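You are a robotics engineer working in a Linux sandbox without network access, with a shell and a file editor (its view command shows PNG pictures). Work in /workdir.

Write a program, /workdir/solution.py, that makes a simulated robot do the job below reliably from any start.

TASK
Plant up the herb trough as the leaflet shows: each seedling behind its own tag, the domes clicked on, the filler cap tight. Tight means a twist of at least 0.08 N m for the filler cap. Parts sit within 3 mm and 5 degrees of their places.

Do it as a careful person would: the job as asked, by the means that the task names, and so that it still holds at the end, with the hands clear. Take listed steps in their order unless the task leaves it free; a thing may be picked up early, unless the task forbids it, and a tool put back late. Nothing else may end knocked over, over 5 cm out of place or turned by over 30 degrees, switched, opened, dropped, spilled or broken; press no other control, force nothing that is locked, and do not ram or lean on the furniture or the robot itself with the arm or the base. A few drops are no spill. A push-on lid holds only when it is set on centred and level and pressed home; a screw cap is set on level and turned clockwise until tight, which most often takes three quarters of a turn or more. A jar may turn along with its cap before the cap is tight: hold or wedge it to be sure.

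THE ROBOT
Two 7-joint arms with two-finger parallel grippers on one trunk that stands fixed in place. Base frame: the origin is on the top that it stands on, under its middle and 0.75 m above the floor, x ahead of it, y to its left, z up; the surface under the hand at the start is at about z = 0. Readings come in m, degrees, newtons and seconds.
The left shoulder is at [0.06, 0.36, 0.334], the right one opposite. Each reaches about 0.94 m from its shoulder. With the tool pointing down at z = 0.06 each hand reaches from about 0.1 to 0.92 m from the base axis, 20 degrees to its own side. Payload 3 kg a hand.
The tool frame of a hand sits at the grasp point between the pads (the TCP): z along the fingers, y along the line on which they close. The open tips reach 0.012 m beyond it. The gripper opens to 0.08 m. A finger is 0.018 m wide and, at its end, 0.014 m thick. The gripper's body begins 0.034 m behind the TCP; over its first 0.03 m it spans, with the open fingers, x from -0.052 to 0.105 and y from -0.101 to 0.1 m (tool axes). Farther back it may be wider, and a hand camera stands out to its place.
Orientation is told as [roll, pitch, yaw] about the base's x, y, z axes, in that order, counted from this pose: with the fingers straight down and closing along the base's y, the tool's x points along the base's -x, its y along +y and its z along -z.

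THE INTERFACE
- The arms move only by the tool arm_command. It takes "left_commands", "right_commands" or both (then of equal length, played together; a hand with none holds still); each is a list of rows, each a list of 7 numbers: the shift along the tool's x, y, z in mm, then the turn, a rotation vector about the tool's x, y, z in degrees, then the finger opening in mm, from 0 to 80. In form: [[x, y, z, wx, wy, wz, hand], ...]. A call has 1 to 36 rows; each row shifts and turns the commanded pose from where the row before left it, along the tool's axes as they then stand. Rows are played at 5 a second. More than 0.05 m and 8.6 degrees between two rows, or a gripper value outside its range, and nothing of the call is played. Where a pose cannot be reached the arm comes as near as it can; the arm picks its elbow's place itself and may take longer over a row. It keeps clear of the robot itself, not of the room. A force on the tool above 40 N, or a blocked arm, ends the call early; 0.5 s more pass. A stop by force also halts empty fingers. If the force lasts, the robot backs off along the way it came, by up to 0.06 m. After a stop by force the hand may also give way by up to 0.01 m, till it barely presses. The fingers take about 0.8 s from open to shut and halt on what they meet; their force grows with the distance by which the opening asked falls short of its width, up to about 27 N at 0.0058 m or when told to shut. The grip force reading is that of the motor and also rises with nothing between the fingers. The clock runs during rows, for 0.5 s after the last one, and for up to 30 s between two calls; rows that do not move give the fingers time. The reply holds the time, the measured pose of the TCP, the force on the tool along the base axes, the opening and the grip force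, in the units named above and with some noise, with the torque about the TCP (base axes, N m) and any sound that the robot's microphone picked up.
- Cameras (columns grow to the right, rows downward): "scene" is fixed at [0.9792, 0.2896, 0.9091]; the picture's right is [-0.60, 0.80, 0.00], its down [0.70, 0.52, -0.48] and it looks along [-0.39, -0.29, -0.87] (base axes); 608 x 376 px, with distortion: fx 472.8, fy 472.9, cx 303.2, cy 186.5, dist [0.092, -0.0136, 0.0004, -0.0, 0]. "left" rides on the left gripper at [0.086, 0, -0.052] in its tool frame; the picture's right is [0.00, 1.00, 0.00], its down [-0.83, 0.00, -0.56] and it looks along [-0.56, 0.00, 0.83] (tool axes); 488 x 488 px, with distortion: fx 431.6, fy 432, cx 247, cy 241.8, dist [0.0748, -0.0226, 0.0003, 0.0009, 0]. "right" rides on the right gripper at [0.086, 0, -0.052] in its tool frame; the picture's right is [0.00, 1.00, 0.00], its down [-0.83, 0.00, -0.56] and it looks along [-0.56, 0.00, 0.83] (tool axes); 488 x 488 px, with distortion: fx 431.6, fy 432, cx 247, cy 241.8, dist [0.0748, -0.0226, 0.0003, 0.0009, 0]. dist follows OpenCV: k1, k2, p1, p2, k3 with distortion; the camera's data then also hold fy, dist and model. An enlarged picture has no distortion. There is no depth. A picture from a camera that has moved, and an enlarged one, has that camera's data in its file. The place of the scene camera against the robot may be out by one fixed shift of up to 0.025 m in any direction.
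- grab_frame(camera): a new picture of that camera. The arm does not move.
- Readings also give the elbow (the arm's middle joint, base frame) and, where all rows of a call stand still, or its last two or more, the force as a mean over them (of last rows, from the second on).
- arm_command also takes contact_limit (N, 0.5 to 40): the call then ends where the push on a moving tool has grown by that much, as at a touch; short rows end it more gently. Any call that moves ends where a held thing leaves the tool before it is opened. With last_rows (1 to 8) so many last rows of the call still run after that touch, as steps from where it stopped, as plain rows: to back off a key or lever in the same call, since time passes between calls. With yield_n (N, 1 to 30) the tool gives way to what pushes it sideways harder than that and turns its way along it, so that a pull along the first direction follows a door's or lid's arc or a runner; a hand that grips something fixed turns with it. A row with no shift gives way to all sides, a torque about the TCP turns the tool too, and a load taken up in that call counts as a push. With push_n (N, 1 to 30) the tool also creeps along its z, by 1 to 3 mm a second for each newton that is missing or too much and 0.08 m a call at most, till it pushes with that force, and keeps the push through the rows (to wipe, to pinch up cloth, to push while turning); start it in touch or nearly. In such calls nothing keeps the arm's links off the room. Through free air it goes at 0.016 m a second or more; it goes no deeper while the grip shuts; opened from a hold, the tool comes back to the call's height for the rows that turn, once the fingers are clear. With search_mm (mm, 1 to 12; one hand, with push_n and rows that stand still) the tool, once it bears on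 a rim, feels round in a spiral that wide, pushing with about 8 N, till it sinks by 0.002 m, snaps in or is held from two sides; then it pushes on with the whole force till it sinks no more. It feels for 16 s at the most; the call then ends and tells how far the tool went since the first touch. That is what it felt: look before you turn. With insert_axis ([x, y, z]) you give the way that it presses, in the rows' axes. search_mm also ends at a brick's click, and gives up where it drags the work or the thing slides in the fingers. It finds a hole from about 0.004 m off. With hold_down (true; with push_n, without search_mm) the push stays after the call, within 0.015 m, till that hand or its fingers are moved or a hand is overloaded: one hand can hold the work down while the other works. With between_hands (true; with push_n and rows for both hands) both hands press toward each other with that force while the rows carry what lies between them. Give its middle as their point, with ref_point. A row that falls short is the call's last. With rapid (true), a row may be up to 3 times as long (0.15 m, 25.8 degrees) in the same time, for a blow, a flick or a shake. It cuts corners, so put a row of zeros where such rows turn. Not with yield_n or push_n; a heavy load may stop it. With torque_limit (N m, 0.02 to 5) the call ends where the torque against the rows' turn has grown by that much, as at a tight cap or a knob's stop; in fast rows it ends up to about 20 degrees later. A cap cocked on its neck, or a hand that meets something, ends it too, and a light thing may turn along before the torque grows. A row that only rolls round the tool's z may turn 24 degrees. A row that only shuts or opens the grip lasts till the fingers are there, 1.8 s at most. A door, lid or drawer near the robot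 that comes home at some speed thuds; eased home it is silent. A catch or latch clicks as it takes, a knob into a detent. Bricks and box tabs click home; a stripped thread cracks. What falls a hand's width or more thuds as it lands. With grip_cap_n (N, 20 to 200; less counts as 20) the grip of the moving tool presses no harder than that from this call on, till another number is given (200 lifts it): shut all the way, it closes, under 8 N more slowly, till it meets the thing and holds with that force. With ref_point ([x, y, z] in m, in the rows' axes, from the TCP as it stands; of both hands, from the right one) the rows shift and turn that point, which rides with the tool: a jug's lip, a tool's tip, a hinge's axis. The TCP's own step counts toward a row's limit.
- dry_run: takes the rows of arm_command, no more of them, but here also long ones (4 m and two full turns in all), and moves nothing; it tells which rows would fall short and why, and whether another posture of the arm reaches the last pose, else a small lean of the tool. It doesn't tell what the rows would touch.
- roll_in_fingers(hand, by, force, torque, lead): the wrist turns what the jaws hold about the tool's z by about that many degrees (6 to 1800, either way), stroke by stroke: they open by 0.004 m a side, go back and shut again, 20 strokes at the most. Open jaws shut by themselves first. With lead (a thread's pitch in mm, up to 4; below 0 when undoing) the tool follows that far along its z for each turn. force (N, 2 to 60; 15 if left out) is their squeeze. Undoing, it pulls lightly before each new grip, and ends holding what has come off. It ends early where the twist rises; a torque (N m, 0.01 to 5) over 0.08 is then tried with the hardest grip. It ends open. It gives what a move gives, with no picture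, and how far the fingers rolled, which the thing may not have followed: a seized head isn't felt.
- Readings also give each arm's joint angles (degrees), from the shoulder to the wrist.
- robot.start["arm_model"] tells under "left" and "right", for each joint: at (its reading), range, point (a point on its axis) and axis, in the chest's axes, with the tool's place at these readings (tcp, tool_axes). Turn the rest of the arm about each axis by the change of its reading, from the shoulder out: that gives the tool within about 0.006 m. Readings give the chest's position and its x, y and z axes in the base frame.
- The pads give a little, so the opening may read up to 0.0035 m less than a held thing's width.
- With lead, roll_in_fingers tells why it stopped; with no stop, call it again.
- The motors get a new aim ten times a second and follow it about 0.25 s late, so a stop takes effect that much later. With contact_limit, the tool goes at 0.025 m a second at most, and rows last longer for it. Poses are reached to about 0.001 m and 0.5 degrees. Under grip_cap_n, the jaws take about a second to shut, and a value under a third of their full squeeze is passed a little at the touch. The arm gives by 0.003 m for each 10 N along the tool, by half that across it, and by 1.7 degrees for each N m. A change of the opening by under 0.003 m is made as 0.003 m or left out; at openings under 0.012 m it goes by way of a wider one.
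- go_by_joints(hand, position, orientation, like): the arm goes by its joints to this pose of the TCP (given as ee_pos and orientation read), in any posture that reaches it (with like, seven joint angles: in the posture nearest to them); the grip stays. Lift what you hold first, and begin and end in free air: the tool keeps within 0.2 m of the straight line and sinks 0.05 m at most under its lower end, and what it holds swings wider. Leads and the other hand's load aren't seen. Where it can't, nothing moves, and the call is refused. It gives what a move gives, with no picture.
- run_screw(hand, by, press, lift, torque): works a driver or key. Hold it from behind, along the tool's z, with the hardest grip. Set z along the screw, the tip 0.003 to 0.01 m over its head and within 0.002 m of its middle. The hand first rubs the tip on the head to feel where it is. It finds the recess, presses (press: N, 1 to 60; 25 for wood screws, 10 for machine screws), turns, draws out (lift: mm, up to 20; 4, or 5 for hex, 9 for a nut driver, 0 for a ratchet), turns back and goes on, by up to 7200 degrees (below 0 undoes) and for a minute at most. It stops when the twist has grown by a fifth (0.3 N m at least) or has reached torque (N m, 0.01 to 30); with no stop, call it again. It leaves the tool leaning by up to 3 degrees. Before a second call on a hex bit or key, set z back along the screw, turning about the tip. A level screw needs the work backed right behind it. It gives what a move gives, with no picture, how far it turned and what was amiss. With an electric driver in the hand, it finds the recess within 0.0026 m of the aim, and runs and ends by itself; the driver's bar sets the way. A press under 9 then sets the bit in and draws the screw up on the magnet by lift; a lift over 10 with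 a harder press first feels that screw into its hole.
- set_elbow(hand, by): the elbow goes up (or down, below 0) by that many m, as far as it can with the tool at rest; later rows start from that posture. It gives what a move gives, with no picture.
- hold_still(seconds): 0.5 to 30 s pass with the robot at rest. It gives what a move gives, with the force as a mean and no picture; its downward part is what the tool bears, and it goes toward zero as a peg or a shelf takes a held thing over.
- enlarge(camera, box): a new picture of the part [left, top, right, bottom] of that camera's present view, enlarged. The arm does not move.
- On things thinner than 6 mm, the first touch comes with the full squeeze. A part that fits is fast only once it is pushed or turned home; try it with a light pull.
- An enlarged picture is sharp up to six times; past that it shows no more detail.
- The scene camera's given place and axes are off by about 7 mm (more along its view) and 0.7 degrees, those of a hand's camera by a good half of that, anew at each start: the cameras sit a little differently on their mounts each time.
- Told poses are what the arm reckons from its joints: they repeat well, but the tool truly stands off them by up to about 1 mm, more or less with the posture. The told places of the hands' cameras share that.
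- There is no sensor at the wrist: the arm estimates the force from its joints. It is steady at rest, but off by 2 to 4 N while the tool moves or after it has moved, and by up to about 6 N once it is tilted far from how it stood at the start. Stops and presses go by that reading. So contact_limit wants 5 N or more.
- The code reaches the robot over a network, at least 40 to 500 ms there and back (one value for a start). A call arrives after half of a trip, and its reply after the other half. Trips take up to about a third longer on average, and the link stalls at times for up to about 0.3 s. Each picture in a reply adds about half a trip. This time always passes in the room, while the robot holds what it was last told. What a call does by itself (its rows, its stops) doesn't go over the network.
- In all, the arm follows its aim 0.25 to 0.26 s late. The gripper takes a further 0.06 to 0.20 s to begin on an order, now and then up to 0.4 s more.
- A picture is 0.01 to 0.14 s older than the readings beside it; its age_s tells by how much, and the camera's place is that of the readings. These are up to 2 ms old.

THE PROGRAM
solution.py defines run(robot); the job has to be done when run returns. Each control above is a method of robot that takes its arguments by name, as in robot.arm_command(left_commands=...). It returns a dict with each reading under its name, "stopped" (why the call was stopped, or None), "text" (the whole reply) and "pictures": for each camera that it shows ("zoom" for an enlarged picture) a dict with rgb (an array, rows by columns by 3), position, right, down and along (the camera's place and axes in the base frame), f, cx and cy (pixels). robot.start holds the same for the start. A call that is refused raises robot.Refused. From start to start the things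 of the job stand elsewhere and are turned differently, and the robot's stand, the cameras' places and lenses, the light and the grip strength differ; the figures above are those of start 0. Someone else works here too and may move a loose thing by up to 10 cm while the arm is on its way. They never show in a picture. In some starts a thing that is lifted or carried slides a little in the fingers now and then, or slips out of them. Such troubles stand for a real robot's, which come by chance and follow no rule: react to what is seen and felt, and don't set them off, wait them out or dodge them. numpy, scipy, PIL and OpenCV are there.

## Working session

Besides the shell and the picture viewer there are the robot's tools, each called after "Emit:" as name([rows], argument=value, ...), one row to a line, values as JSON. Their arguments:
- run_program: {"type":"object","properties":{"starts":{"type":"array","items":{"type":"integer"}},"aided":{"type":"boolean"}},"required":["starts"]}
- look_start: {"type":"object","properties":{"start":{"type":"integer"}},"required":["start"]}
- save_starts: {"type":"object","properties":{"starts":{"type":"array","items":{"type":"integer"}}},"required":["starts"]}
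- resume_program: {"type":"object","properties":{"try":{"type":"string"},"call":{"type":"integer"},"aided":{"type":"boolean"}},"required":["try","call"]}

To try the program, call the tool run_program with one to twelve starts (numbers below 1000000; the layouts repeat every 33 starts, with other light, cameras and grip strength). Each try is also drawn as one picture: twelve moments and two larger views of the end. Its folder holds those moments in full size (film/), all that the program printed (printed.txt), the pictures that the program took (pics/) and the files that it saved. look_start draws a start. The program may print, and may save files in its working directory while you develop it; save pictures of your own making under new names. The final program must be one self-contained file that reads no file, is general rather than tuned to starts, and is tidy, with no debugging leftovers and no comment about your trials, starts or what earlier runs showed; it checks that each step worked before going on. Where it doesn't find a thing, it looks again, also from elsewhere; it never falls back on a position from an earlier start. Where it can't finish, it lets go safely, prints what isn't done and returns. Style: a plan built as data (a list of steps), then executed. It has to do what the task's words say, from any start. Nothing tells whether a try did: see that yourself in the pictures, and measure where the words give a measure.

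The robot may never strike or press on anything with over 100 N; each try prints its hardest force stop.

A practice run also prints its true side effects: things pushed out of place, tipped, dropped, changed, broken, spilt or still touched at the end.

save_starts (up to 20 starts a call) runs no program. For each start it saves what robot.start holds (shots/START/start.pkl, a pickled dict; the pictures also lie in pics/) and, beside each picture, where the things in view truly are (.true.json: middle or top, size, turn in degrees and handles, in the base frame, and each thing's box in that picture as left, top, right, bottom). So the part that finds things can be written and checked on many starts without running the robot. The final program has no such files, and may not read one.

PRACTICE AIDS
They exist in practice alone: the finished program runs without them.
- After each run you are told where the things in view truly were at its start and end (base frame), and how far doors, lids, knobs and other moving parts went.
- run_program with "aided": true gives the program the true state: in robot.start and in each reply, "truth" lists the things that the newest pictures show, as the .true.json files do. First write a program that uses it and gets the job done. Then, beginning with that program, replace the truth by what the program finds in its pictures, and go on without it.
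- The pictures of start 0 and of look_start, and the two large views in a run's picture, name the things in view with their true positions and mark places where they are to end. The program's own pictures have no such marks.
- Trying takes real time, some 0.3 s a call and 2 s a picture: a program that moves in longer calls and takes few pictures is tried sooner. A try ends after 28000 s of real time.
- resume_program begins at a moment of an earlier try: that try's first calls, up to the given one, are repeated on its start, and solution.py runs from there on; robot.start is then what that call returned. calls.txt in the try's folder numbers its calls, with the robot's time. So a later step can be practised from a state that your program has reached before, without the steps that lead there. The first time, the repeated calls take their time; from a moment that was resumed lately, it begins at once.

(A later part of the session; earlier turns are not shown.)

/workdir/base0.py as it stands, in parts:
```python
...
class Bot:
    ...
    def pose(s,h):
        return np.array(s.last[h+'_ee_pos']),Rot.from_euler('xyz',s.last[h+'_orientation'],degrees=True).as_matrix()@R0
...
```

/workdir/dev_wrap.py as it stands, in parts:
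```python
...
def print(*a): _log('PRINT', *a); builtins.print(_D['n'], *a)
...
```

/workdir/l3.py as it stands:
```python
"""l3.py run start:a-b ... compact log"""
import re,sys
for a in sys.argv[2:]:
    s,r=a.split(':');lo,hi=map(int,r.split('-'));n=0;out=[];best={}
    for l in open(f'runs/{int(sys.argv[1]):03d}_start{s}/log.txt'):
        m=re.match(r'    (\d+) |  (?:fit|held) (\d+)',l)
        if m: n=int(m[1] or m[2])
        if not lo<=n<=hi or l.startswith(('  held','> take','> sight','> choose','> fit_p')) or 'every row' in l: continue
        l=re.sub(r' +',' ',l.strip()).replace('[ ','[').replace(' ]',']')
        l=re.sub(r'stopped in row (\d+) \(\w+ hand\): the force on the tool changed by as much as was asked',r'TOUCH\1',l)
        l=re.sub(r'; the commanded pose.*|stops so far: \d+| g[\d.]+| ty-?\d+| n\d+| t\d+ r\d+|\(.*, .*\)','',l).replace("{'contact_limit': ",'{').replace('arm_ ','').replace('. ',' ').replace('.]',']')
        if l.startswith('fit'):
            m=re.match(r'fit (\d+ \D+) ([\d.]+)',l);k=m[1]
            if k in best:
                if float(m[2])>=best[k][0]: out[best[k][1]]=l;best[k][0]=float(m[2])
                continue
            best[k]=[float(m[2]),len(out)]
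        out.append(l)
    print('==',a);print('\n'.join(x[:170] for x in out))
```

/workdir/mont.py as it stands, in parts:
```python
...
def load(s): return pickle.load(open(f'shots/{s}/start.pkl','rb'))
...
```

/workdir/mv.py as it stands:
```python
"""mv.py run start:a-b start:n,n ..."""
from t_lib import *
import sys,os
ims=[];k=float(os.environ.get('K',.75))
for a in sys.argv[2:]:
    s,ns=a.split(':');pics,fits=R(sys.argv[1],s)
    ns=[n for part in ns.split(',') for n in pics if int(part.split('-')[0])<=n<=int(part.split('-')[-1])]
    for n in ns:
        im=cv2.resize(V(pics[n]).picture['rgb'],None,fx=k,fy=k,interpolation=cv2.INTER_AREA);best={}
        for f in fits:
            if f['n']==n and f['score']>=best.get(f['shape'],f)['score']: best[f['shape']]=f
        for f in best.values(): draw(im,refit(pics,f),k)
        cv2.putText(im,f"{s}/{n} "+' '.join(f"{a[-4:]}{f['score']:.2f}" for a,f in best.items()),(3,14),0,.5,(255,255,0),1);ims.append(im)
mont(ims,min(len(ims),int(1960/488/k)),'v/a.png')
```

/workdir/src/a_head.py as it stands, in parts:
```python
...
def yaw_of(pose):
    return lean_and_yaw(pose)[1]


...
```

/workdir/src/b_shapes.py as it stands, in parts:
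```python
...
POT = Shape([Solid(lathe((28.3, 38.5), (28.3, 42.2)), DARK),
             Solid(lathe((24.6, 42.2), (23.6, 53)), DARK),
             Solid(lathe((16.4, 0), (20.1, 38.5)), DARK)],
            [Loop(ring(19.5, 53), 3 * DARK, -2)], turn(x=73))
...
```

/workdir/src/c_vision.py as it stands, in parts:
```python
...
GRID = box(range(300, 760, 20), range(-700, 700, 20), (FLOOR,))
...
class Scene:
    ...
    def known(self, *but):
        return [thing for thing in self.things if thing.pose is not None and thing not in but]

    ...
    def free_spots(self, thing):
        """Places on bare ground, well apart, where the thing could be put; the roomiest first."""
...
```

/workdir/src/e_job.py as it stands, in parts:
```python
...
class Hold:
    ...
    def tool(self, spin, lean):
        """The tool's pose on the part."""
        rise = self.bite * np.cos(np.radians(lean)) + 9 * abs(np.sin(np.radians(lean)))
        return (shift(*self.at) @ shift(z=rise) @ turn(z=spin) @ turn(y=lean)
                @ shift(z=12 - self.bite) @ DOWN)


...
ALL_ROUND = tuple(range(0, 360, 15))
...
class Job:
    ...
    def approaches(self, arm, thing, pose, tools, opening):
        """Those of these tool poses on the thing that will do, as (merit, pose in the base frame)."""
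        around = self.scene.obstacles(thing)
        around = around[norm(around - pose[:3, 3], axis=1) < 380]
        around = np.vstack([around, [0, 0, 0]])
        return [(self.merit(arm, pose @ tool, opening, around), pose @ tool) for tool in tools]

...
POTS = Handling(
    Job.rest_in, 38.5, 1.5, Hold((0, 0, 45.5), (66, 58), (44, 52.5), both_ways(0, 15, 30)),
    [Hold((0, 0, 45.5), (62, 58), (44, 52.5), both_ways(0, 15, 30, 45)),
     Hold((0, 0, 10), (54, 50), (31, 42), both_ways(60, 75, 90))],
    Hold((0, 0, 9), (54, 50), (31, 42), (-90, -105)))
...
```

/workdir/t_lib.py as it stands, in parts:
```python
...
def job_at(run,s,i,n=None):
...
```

```bash
cd /workdir && K=1 python mv.py 33 16:171 17:95 17:131-137 17:193-200 16:215-224 && python l3.py 33 16:198-224 17:72-96 17:123-142 17:185-214| grep -v '^[0-9]* [lr] ' | cut -c1-150
```

```text
== 16:198-224
PRINT red kale tag: DEV DROP 0.31
> recover
fit 200 red kale tag 0.12 0.38 [583.1 256.3 123.2] y86.0 l[-0.4 -0.1] d [-1.1 0.1 -0.2] ERR [-15.9 -8.6 135.2] tt90
fit 202 deck 0.98 0.96 [524.2 10.3 60.7] y85.2 l[-0 0.1] d [-0 -0.1 0] ERR [-0.8 -0.7 0.7] tt0
SAVE c202
scene red kale tag [588 248 9.4] y146.8 l[-75.8 49.7]
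scene red kale tag [590.7 322.9 6] y86.3 l[-0 0]
> make_room red kale tag
> pick left red kale seedling at28.5 lean20
fit 208 basil seedling 1.00 1.00 [503.1 261.4 5.1] y-66.3 l[-0.1 0.1] d [-0 -0 -0] ERR [0.1 -0.5 1.6] tt0
fit 210 basil seedling 0.94 1.00 [503 261.5 5] y-61.7 l[-0.2 0] d [-0 0.1 -0] ERR [0 -0.4 1.5] tt0
fit 223 pinched 0.20 0.84 [503.3 262.2 48.4] y-64.6 l[0 -0.2] d [0.2 0.9 -1.7] ERR [-0.8 -0.8 44.9] tt0
PRINT red kale tag: the red kale seedling has slipped out of the fingers
> recover
== 17:72-96
fit 72 basil tag 0.17 0.46 [544.4 -147.6 142.7] y76.3 l[-0.1 -1] d [1.9 -0.4 -0.1] ERR [31 -42.6 98.7] tt90
fit 75 deck 0.98 0.98 [526.3 -58.2 60.5] y76.6 l[0.1 0] d [0.6 -0.5 -0.3] ERR [0.3 -0.2 0.5] tt0
SAVE c75
scene basil tag None
scene basil tag [669.7 343.8 6] y85.0 l[-0 0]
missing ['basil tag']
missing ['basil tag']
missing ['basil tag']
scene trough [531.3 -60.3 -14.9] y76.5 l[-0 -0]
scene basil tag [496.9 -107 58.6] y99.7 l[-7.2 64.3]
> make_room basil tag
PRINT basil tag: the basil tag is out of reach
> recover
== 17:123-142
PRINT chive tag: DEV DROP 0.95
> recover
fit 125 chive tag 0.07 0.38 [559.5 -87.1 148.8] y76.9 l[-0.2 0.1] d [-0.1 -0.1 2.4] ERR [6.5 -3 85.8] tt20
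fit 128 deck 0.99 0.93 [526.3 -57.9 60.3] y76.5 l[0.1 0] d [-0.3 0.1 0.2] ERR [0.3 0 0.3] tt0
SAVE c128
scene chive tag [543.8 -85.9 57.5] y76.5 l[-4.6 8.3]
scene chive tag [654.7 175 6] y84.9 l[-0 0]
> pick right chive tag at24 lean0
fit 134 chive tag 0.65 1.00 [542.5 -81.7 57.8] y81.4 l[-10.6 13.1] d [-1.2 4.2 0.3] ERR [-6.2 5.8 -6.1] tt20
fit 137 chive tag 0.61 1.00 [538.1 -100.4 81.2] y82.6 l[-29.9 23.1] d [-4.3 -17.1 21.8] ERR [-7.8 -7.2 14.2] tt20
PRINT chive tag: the fingers did not close on the chive tag
> recover
== 17:185-214
PRINT red kale tag: DEV DROP 0.66
> recover
fit 187 red kale tag 0.13 0.39 [593.9 42.3 133.1] y78.5 l[-0.2 0.4] d [-0.9 0.2 -1] ERR [-2 -1.7 72.1] tt0
fit 190 deck 0.99 0.93 [526.3 -59.1 60.2] y76.4 l[0 -0.1] d [0.4 0.1 0.1] ERR [0.3 -0.1 0.2] tt0
SAVE c190
scene red kale tag [595.7 44.1 61.1] y78.7 l[-1.3 0.3]
scene red kale tag [662.5 258.8 6] y85.0 l[-0 0]
> pick right red kale tag at24 lean0
fit 198 red kale tag 0.97 1.00 [596 40.2 63.7] y79.1 l[-5.4 0.3] d [-0.2 -1 0.7] ERR [0 -2 2.6] tt0
fit 201 red kale tag 1.00 1.00 [594.7 35.2 67.3] y78.9 l[-10.9 1.3] d [-0 -0.1 0.1] ERR [-0.9 -5.2 6] tt0
fit 206 red kale tag 0.88 0.57 [593.7 35.9 111.9] y78.4 l[-10.5 1] d [-0.2 0.2 0] ERR [-0.9 -5.6 5.6] tt1
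> set_in right red kale tag
fit 208 red kale tag 0.93 0.57 [575.3 -19.3 93.6] y76.3 l[-0.2 -0.3] d [0.1 0.1 -0.1] ERR [-1.8 -6.2 4.6] tt10
fit 208 deck 0.97 0.30 [525.8 -59 60.2] y76.3 l[-0 -0.1] d [-0.5 0.1 0] ERR [-0.2 -0 0.2] tt0
fit 210 red kale tag 0.90 0.57 [574.1 -19.4 73.7] y76.4 l[-0.1 -0.3] d [-0 0.1 -0.1] ERR [-1 -6.3 4.7] tt10
fit 210 deck 0.96 0.24 [525.9 -59.2 60.3] y76.3 l[-0 -0.1] d [0.1 -0.2 0.1] ERR [-0.1 -0.2 0.3] tt0
PRINT red kale tag: the red kale tag did not go down into its seat
> set_in right red kale tag
```

View /workdir/v/a.png

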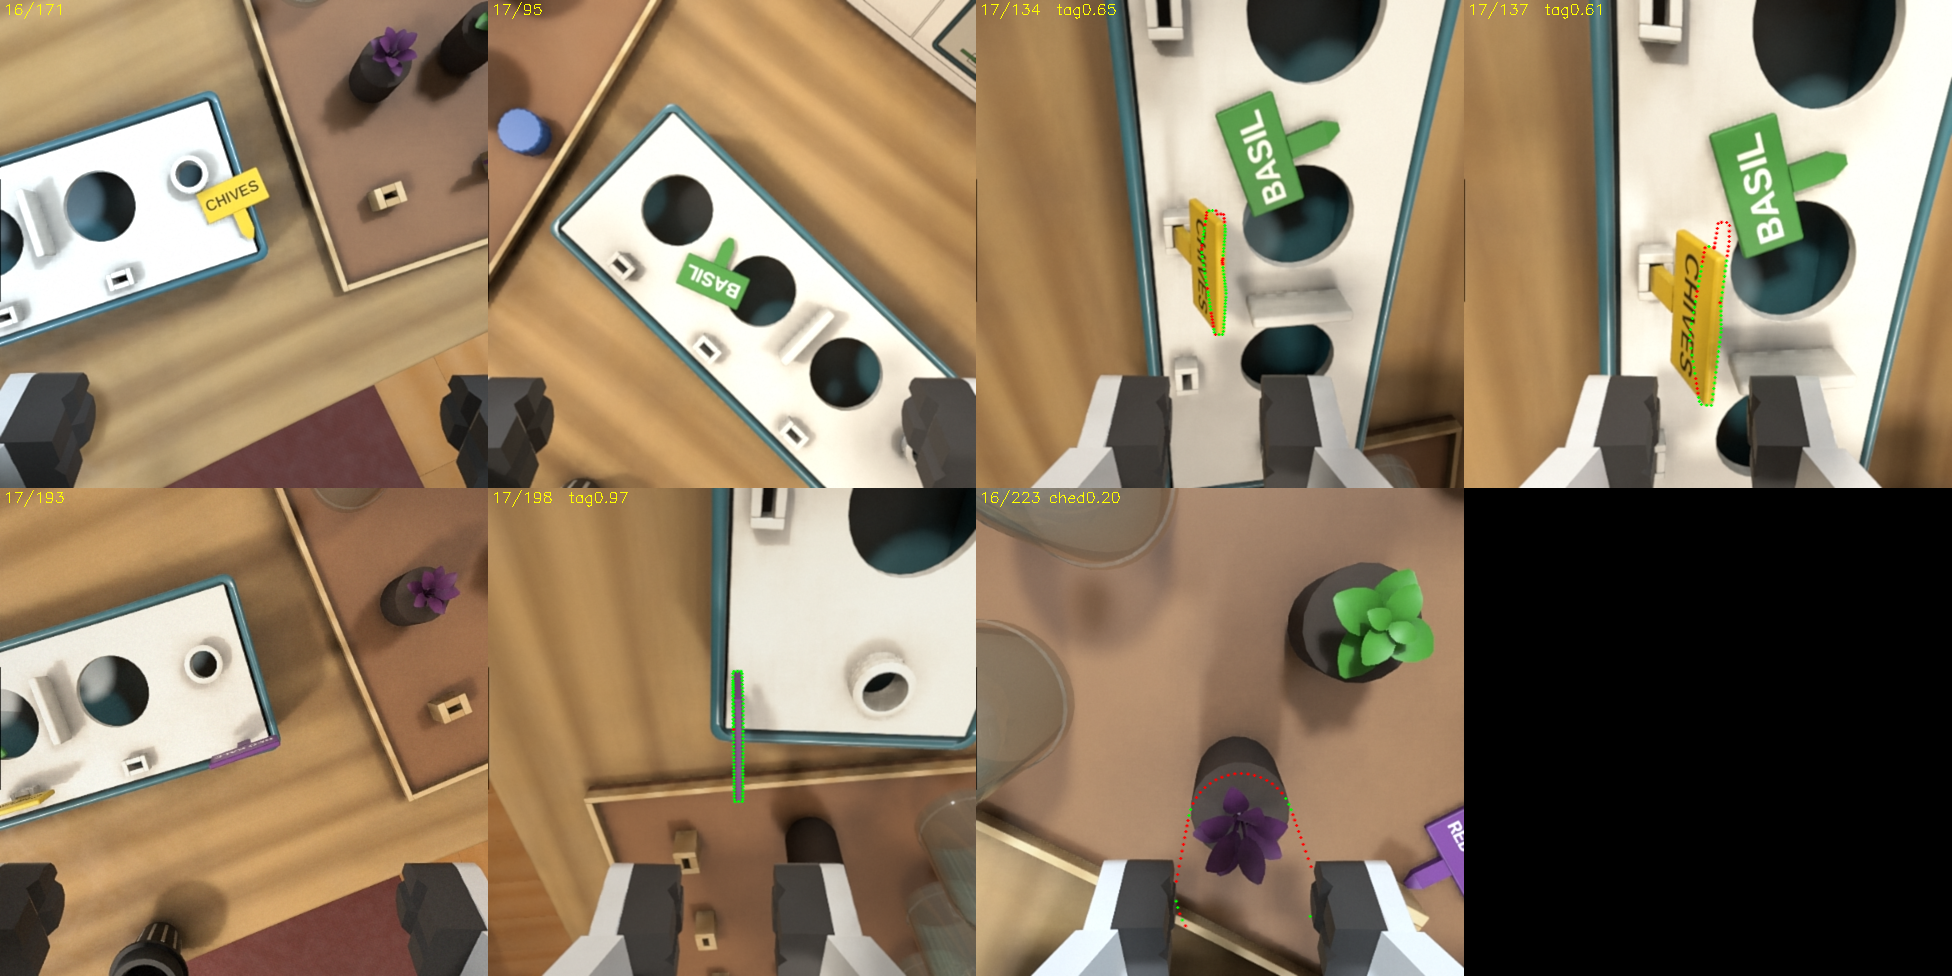

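```bash
cd /workdir && python l3.py 33 1:112-122 6:225-250 | cut -c1-200; cat > t_e.py <<'E'
from t_lib import *
for s in (1,6,10,16,17):
    job=job_at(33,s,1);sc=job.scene
    print(s,'leaflet',sc.leaflet.pose[:3,3],yaw_of(sc.leaflet.pose),'trough',sc.trough.pose[:3,3],[p[:2,3] for p in sc.free_spots(sc.things[3])])
E
python t_e.py
```

```text
== 1:112-122
112 r 6 {8} [503.5 -278.8 25] [-0.2 5.9 19.6] F [-0.2 -2.2 0.4] w39.2
113 r 3 [503.5 -278.9 25] [-0.2 5.9 19.1] F [0.1 -2.2 0.1] w28.4
114 r 6 {30} [503.3 -279.1 46.1] [-0.2 5.9 19.2] F [-0.3 -2.7 -1.3] w28.4
115 r 3 [503.4 -279.2 69.2] [-0.2 5.9 19.1] F [1.5 -0.9 -1.7] w28.4
fit 116 filler cap 1.00 0.40 [497 -280.8 62.6] y19.0 l[-28.2 81.1] d [0.3 0.5 -0.9] ERR [0.5 0.8 -0.8] tt90
> set_down right
117 r 35 [360.4 -160.4 60.3] [0.1 10.1 150.2] F [0.6 -1.3 0.4] w28.4
fit 118 filler cap 1.00 0.40 [366.7 -164.2 54.6] y150.4 l[-44.7 -78.3] d [0.1 -0 0.1] ERR [-0.3 -0.2 -0.4] tt94
119 r 3 [360.4 -159.7 52.2] [0.1 10.1 150.3] F [0.4 -1.9 -0.1] w28.4 the right forearm leant on something, up to 31 N |  | stopped in row 3 (right hand): the arm was bloc
PRINT filler cap: stopped in row 3 (right hand): the arm was blocked (forearm on something outside)
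> recover
120 r 4 [360.1 -159.8 102.2] [0.1 10.1 150.3] F [1.2 -2 -2] w28.4 
fit 121 filler cap 0.74 0.40 [366.2 -163.5 96.4] y150.4 l[-44.8 -78.4] d [-0 -0 -0] ERR [-0.7 0.5 -0.6] tt94
> put_back right
> set_down right
122 r 36 [504.4 -280.1 61.3] [-0.3 15.6 19.5] F [-0.7 -1.3 -0.3] w28.4 
== 6:225-250
fit 225 pot 0.87 1.00 [482.5 -448.4 19.5] y125.4 l[-57.1 -40.5] d [-0.4 0.9 -1.5] ERR [0.1 0.9 0.5] tt73
226 r 2 [484.3 -452.2 82.1] [0 -19.8 125.3] F [1.3 1 -0.7] w54.1
227 r 8 {8} [478.4 -443.2 52.1] [0 -20.3 125.3] F [0.5 0.6 -0.8] w54.1
fit 228 pot 0.87 0.82 [482.4 -449.2 21.5] y124.5 l[-59.7 -41.6] d [-0 -0 0] ERR [-0.1 0.6 1.3] tt73
229 r 6 {8} [473.7 -436.3 32.1] [-0.2 -17.1 125] F [1.6 0 -0.6] w54.1
230 r 3 [473.9 -436.2 32.1] [-0.3 -17.1 125] F [1.9 0 -0.1] w38.8
231 r 6 {30} [473.5 -435.9 54.4] [-0.2 -17.1 125] F [1.2 0.3 -1.7] w38.8
232 r 3 [472.9 -436 77.3] [-0.2 -17.1 125] F [1.2 -0.1 -0.7] w38.8
fit 233 pot 0.93 0.34 [482.2 -448.9 67] y124.7 l[-59.9 -42] d [0.5 -0.1 0.3] ERR [-0.4 0.8 1.7] tt73
> hand_over right
234 r 20 [520.3 -180.4 251.5] [0.1 -45 89.8] F [-0.4 0.3 -0.8] w38.8
fit 235 pot 0.89 0.34 [520.1 -190 233.9] y89.7 l[-45.3 0.2] d [-0 -0.4 0.1] ERR [0.2 -0.2 1.6] tt45
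236 l 25 [520.7 -56.2 370.6] [-45.3 -0.3 -0.4] F [-0.8 0.8 1.8] w66.0
237 l 6 [521 -110.3 311.9] [-45.5 0.2 -0.5] F [-0.2 0.8 1.8] w66.0
fit 238 pot 0.83 0.92 [519.2 -190.2 232.3] y-1.2 l[-45.2 1.9] d [-0.1 0 -0] ERR [0 -0.4 -0] tt45
239 l 8 {8} [522.4 -132.4 289.6] [-44.8 1.3 -1.5] F [-0.7 1 0.8] w66.0
fit 240 pot 0.80 0.91 [519.4 -190 232.5] y-0.4 l[-44.9 1.3] d [0.1 0.1 -0.1] ERR [-0 -0.3 0.3] tt45
241 l 7 {8} [521.3 -148.4 273.4] [-45.2 0.5 -1] F [-0.7 2.3 2.8] w66.0
242 l 3 [520.5 -148.8 273.5] [-45.2 0.7 -0.8] F [-1.4 0.6 2.5] w49.0
243 r 3 [520.7 -180.3 250.5] [0.1 -45 90] F [-0.1 0.9 0.3] w53.7
244 r 5 [520 -245 315] [0.1 -45 90] F [1 0.5 0.7] w53.7
fit 245 pot 0.74 0.92 [520 -189.8 232.4] y-0.5 l[-44.9 0.7] d [1 0.5 -0.2] ERR [-0.7 -0.1 0.2] tt45
246 r 30 [400.2 -557.4 358.5] [0.1 -0.2 0.1] F [0.9 0.1 0.4] w53.7
> put_back left
PRINT pot: the place for the pot is out of reach
> recover
247 l 4 [520.8 -148.6 323.8] [-45 0.6 -0.9] F [-1.1 -0.4 0.7] w49.0
fit 248 pot 0.67 0.92 [520.9 -189.9 281.8] y-0.3 l[-44.7 0.3] d [0.5 -0.2 -0.1] ERR [-0 -1.2 -0.3] tt45
> put_back left
PRINT pot: the place for the pot is out of reach
> recover
fit 249 pot 0.68 0.92 [520.9 -190 281.8] y-0.3 l[-44.7 0.3] d [0.2 -0.1 -0.1] ERR [0.1 -1.4 -0.4] tt45
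> put_back left
PRINT pot: the place for the pot is out of reach
> recover
fit 250 pot 0.68 0.92 [520.9 -189.9 281.7] y-0.3 l[-44.7 0.4] d [4.1 -0.1 -0.1] ERR [0.1 -1.3 -0.4] tt45
> put_back left
1 leaflet [207.6    1.67  -0.  ] -99.59456902296493 trough [511.17 -12.56   0.  ] [array([ 360., -160.]), array([ 360., -100.]), array([360., -40.]), array([380.,  20.]), array([620., -80.]), array([640., 100.])]
6 leaflet [244.14 -88.72  -0.  ] -86.58362625632797 trough [510.25 -75.53   0.  ] [array([660., -80.]), array([660., -20.]), array([ 620., -320.]), array([ 600., -400.]), array([ 480., -420.]), array([380.,   0.])]Traceback (most recent call last):
  File "/workdir/t_e.py", line 3, in <module>
    job=job_at(33,s,1);sc=job.scene
  File "/workdir/t_lib.py", line 106, in job_at
    st=_Up(open(f'runs/{int(run):03d}_start{s}/state{i}.pkl','rb')).load()
           ~~~~^^^^^^^^^^^^^^^^^^^^^^^^^^^^^^^^^^^^^^^^^^^^^^^^^^^
FileNotFoundError: [Errno 2] No such file or directory: 'runs/033_start10/state1.pkl'
```

```bash
cd /workdir && ls runs/033_start1 | head -20; ls runs/033_start1/film; python - <<'E'
import cv2,glob,numpy as np
ims=[cv2.imread(sorted(glob.glob(f'runs/033_start{s}/film/*'))[k]) for s,k in ((1,0),(10,-1),(6,-1),(16,0))]
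print([i.shape for i in ims])
ims=[cv2.resize(i,(800,int(800*i.shape[0]/i.shape[1]))) for i in ims]
h=max(i.shape[0] for i in ims);ims=[np.pad(i,((0,h-i.shape[0]),(0,0),(0,0))) for i in ims]
cv2.imwrite('v/a.png',np.vstack([np.hstack(ims[:2]),np.hstack(ims[2:])]))
E
```

```text
calls.txt
film
film.png
log.pkl
log.txt
pics
printed.txt
solution.py
state0.pkl
state1.pkl
state2.pkl
state3.pkl
state4.pkl
statec12.pkl
statec131.pkl
statec214.pkl
statec223.pkl
statec248.pkl
statec276.pkl
statec297.pkl
00_0s.png
01_56s.png
02_82s.png
03_111s.png
04_148s.png
05_194s.png
06_269s.png
07_339s.png
08_433s.png
09_574s.png
10_714s.png
11_846s.png
[(400, 640, 3), (400, 640, 3), (400, 640, 3), (400, 640, 3)]
```

View /workdir/v/a.png

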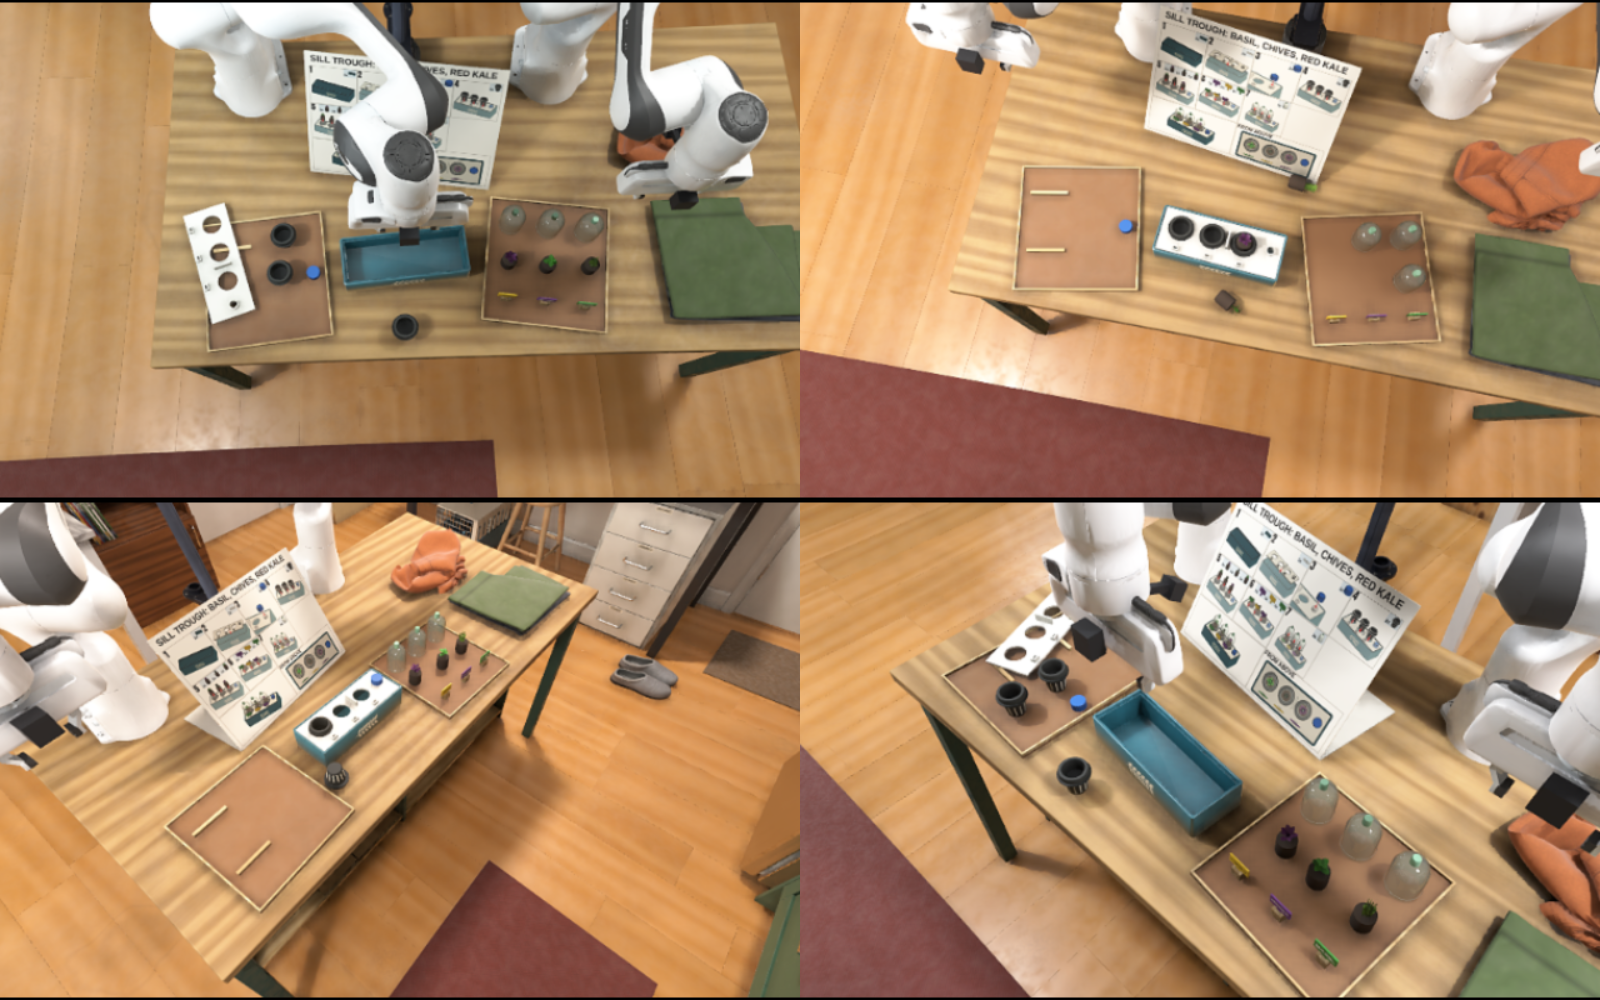

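```bash
cd /workdir && sed -n 115,121p runs/033_start1/calls.txt | cut -c1-400; ls runs/033_start1/pics | head -5; python - <<'E'
import pickle
for s in (0,1,6):
    st=pickle.load(open(f'shots/{s}/start.pkl','rb'))
    if s==0: print(st['arm_model']['right'])
    print(st['right_elbow'],st['right_joint angles'],st['right_ee_pos'])
E
python - <<'E'
import json,glob,numpy as np
for s in range(33):
    T={}
    for f in glob.glob(f'/workdir/shots/{s}/pics/*.true.json'):
        for t in json.load(open(f))['things']: T[t['name'],tuple(t['centre'])]=t
    l=[t for t in T.values() if 'leaflet' in t['name']]
    tr=[t for t in T.values() if 'trough' in t['name']]
    print(s,[(round(t['centre'][0]*1000),round(t['centre'][1]*1000)) for t in l[:1]+tr[:1]],[(round(t['centre'][0]*1000),round(t['centre'][1]*1000)) for t in T.values() if 'wick' in t['name']],end=' | ' if s%2==0 else '\n')
E
```

```text
115 260.9 s arm_command
116 260.9 s grab_frame
117 269.0 s arm_command
118 269.0 s grab_frame
119 270.1 s arm_command
120 271.5 s arm_command
121 271.6 s grab_frame
000_left.json
000_left.png
000_right.json
000_right.png
000_scene.json
{'at': [22.97, 13.44, 3.23, 108.37, -0.88, 58.23, 26.58], 'range': [[-164.0, 164.0], [-99.0, 99.0], [-164.0, 164.0], [6.0, 174.0], [-164.0, 164.0], [-33.0, 179.0], [-209.0, 119.0]], 'point': [[0.06, -0.36, 0.0], [0.06, -0.36, 0.0], [0.1276, -0.3313, 0.3074], [0.1996, -0.2958, 0.2882], [0.5309, -0.1315, 0.1561], [0.5309, -0.1315, 0.1561], [0.6096, -0.0921, 0.049]], 'axis': [[0.0, 0.0, 1.0], [-0.3902, 0.9207, 0.0], [0.214, 0.0907, 0.9726], [-0.44, 0.8979, 0.0131], [0.7602, 0.3802, -0.5268], [-0.4473, 0.8944, 0.0], [-0.0002, -0.0001, -1.0]], 'slides': [False, False, False, False, False, False, False], 'tcp': [0.6096, -0.0921, -0.051], 'tool_axes': [[-1.0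, 0.0001, 0.0002], [0.0001, 1.0, -0.0001], [-0.0002, -0.0001, -1.0]]}
[0.2, -0.296, 0.622] [23.0, 13.4, 3.2, 108.4, -0.9, 58.2, 26.6] [0.6096, -0.0921, 0.2829]
[0.163, -0.2892, 0.6359] [31.4, 8.0, 4.9, 106.3, -0.7, 65.7, 36.6] [0.543, -0.0085, 0.3457]
[0.2141, -0.2989, 0.6151] [19.7, 15.9, 4.0, 109.3, -1.4, 54.9, 24.3] [0.6243, -0.1151, 0.255]
0 [(539, -67)] [(653, -286), (522, -346)] | 1 [(511, -12)] [(666, -19), (535, -285), (449, -279)]
2 [(494, -6)] [(680, -277), (567, -268), (372, -133)] | 3 [(456, -47)] [(574, -235), (478, -318), (384, -311)]
4 [(514, -45)] [(667, -40), (517, -300), (402, -295)] | 5 [(551, -99)] [(663, -430), (556, -371), (469, -347)]
6 [(510, -76)] [(672, -204), (519, -362), (407, -324)] | 7 [(489, 3)] [(645, -35), (514, -276), (438, -199)]
8 [(231, -54), (544, -35)] [(627, -305), (532, -309), (443, -296)] | 9 [(514, -24)] [(482, -378), (522, -294), (404, -301)]
10 [(556, -93)] [(722, -229), (564, -375), (452, -408)] | 11 [(514, -75)] [(663, -336), (535, -348), (653, -86)]
12 [(503, -52)] [(581, -338), (492, -329), (641, -130)] | 13 [(551, -233)] [(665, -444), (554, -509), (438, -478)]
14 [(508, -121)] [(649, -244), (492, -404), (403, -393)] | 15 [(544, -108)] [(677, -159), (533, -385), (443, -377)]
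16 [(525, 12)] [(631, -280), (541, -279), (656, -66)] | 17 [(526, -58)] [(416, -342), (504, -338), (713, -105)]
18 [(518, -46)] [(640, -77), (502, -322), (294, -393)] | 19 [(522, -30)] [(618, -264), (529, -306), (452, -229)]
20 [(542, -95)] [(685, -226), (569, -377), (383, -360)] | 21 [(513, -85)] [(651, -139), (491, -355), (209, -361)]
22 [(525, -154)] [(638, -408), (518, -436)] | 23 [(503, -65)] [(699, -204), (483, -341), (565, -316)]
24 [(513, -56)] [(672, -444), (546, -343), (445, -290)] | 25 [(227, -37), (525, -8)] [(655, -158), (532, -277), (412, -239)]
26 [(525, -67)] [(636, -346), (546, -350), (438, -299)] | 27 [(498, 43)] [(412, -210), (524, -227), (615, -151)]
28 [(539, -24)] [(667, -125), (560, -292), (471, -295)] | 29 [(541, -44)] [(487, -254), (487, -539)]
30 [(469, 14)] [(663, -235), (546, -264), (310, -337)] | 31 [(526, -14)] [(679, -22), (547, -276), (630, -252)]
32 [(508, -85)] [(433, -323), (507, -373), (653, -220)] | 
```

```bash
cd /workdir && ls runs/033_start6/ | grep statec; grep -n "dry" runs/033_start6/log.txt | tail -3 | cut -c1-200; cat > t_e.py <<'E'
from t_lib import *
import time
fs=sorted(glob.glob('runs/033_start6/statec*'),key=lambda f:int(f.split('statec')[1][:-4]))
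job=job_at(33,6,'c'+fs[-1].split('statec')[1][:-4],245);sc=job.scene
pot=[t for t in sc.things if t.state=='held'][0]
print([(t.kind.name,t.pose[:2,3]) for t in sc.known() if t.shape is POT],GRID[sc.bare][:,:2].astype(int).tolist())
sp=sc.free_spots(pot);print([p[:2,3] for p in sp])
t=time.time()
for p in sp: print([round(max(m for m,_ in job.approaches(a,pot,p,[POTS.fitting.tool(s,0) for s in ALL_ROUND],58)),1) for a in job.arms])
print(time.time()-t)
E
python t_e.py
```

```text
statec107.pkl
statec152.pkl
statec173.pkl
statec195.pkl
statec21.pkl
statec216.pkl
statec52.pkl
statec76.pkl
404:    198 dry every row is in reach
405:    199 dry every row is in reach
451:    223 dry every row is in reach
[('pot', array([ 491.68, -164.33])), ('pot', array([ 519.02, -190.26])), ('pot', array([ 666.77, -160.82]))] [[300, -680], [300, -660], [300, -560], [300, -540], [300, -520], [300, -500], [300, -480], [300, -460], [300, -440], [300, -420], [300, -400], [300, -380], [300, 240], [300, 260], [300, 360], [300, 380], [320, -560], [320, -540], [320, -520], [320, -500], [320, -480], [320, -460], [320, -440], [320, -420], [320, -400], [320, -380], [320, 240], [320, 260], [340, 220], [340, 240], [340, 260], [340, 360], [360, -660], [360, 160], [360, 180], [360, 200], [360, 220], [360, 240], [360, 260], [360, 280], [360, 300], [360, 320], [360, 340], [360, 360], [380, -660], [380, -580], [380, -80], [380, -60], [380, -40], [380, -20], [380, 0], [380, 20], [380, 40], [380, 80], [380, 100], [380, 120], [380, 140], [380, 160], [380, 180], [380, 200], [380, 220], [380, 240], [380, 260], [380, 280], [380, 300], [380, 320], [380, 340], [380, 360], [380, 380], [400, -660], [400, -580], [400, -200], [400, -140], [400, -120], [400, -100], [400, -80], [400, -60], [400, -40], [400, -20], [400, 0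], [400, 20], [400, 40], [400, 60], [400, 80], [400, 260], [400, 280], [400, 300], [400, 320], [400, 340], [400, 360], [400, 380], [400, 400], [420, -660], [420, -640], [420, -580], [420, -40], [420, -20], [420, 40], [420, 60], [420, 400], [420, 420], [440, -660], [440, -640], [440, -620], [440, -580], [440, 420], [460, -580], [460, -380], [480, -680], [480, -580], [480, -480], [480, -460], [480, -440], [480, -420], [480, -400], [480, -380], [480, -360], [480, -340], [500, -680], [500, -480], [500, -460], [500, -440], [500, -420], [500, -400], [500, -380], [500, -360], [500, -340], [500, -320], [520, -680], [520, -580], [520, -480], [520, -460], [520, -440], [520, -420], [520, -380], [520, -360], [520, -340], [520, -320], [520, 420], [540, -700], [540, -680], [540, -600], [540, -380], [540, -360], [540, -340], [540, -320], [540, 420], [560, -700], [560, -680], [560, -600], [560, -580], [580, -600], [580, -360], [580, -340], [580, -320], [600, -400], [600, -380], [600, -360], [600, -340], [600, -320], [600, -220], [620, -340], [620, -320], [620, -120], [620, -100], [620, -80], [620, -60], [620, -40], [640, -100], [640, -80], [640, -60], [640, -40], [640, -20], [640, 0], [640, 20], [640, 400], [660, -100], [660, -80], [660, -60], [660, -40], [660, -20], [660, 0], [680, -120], [680, -100], [680, -80], [680, -60], [680, -40], [680, -20]]
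[array([ 520., -460.]), array([ 480., -420.]), array([ 600., -400.]), array([ 520., -380.]), array([ 620., -340.]), array([ 480., -340.])]
[-inf, np.float64(6.3)]
[-inf, np.float64(6.3)]
[-inf, np.float64(6.0)]
[-inf, np.float64(6.3)]
[-inf, np.float64(5.8)]
[-inf, np.float64(6.3)]
0.4100320339202881
```

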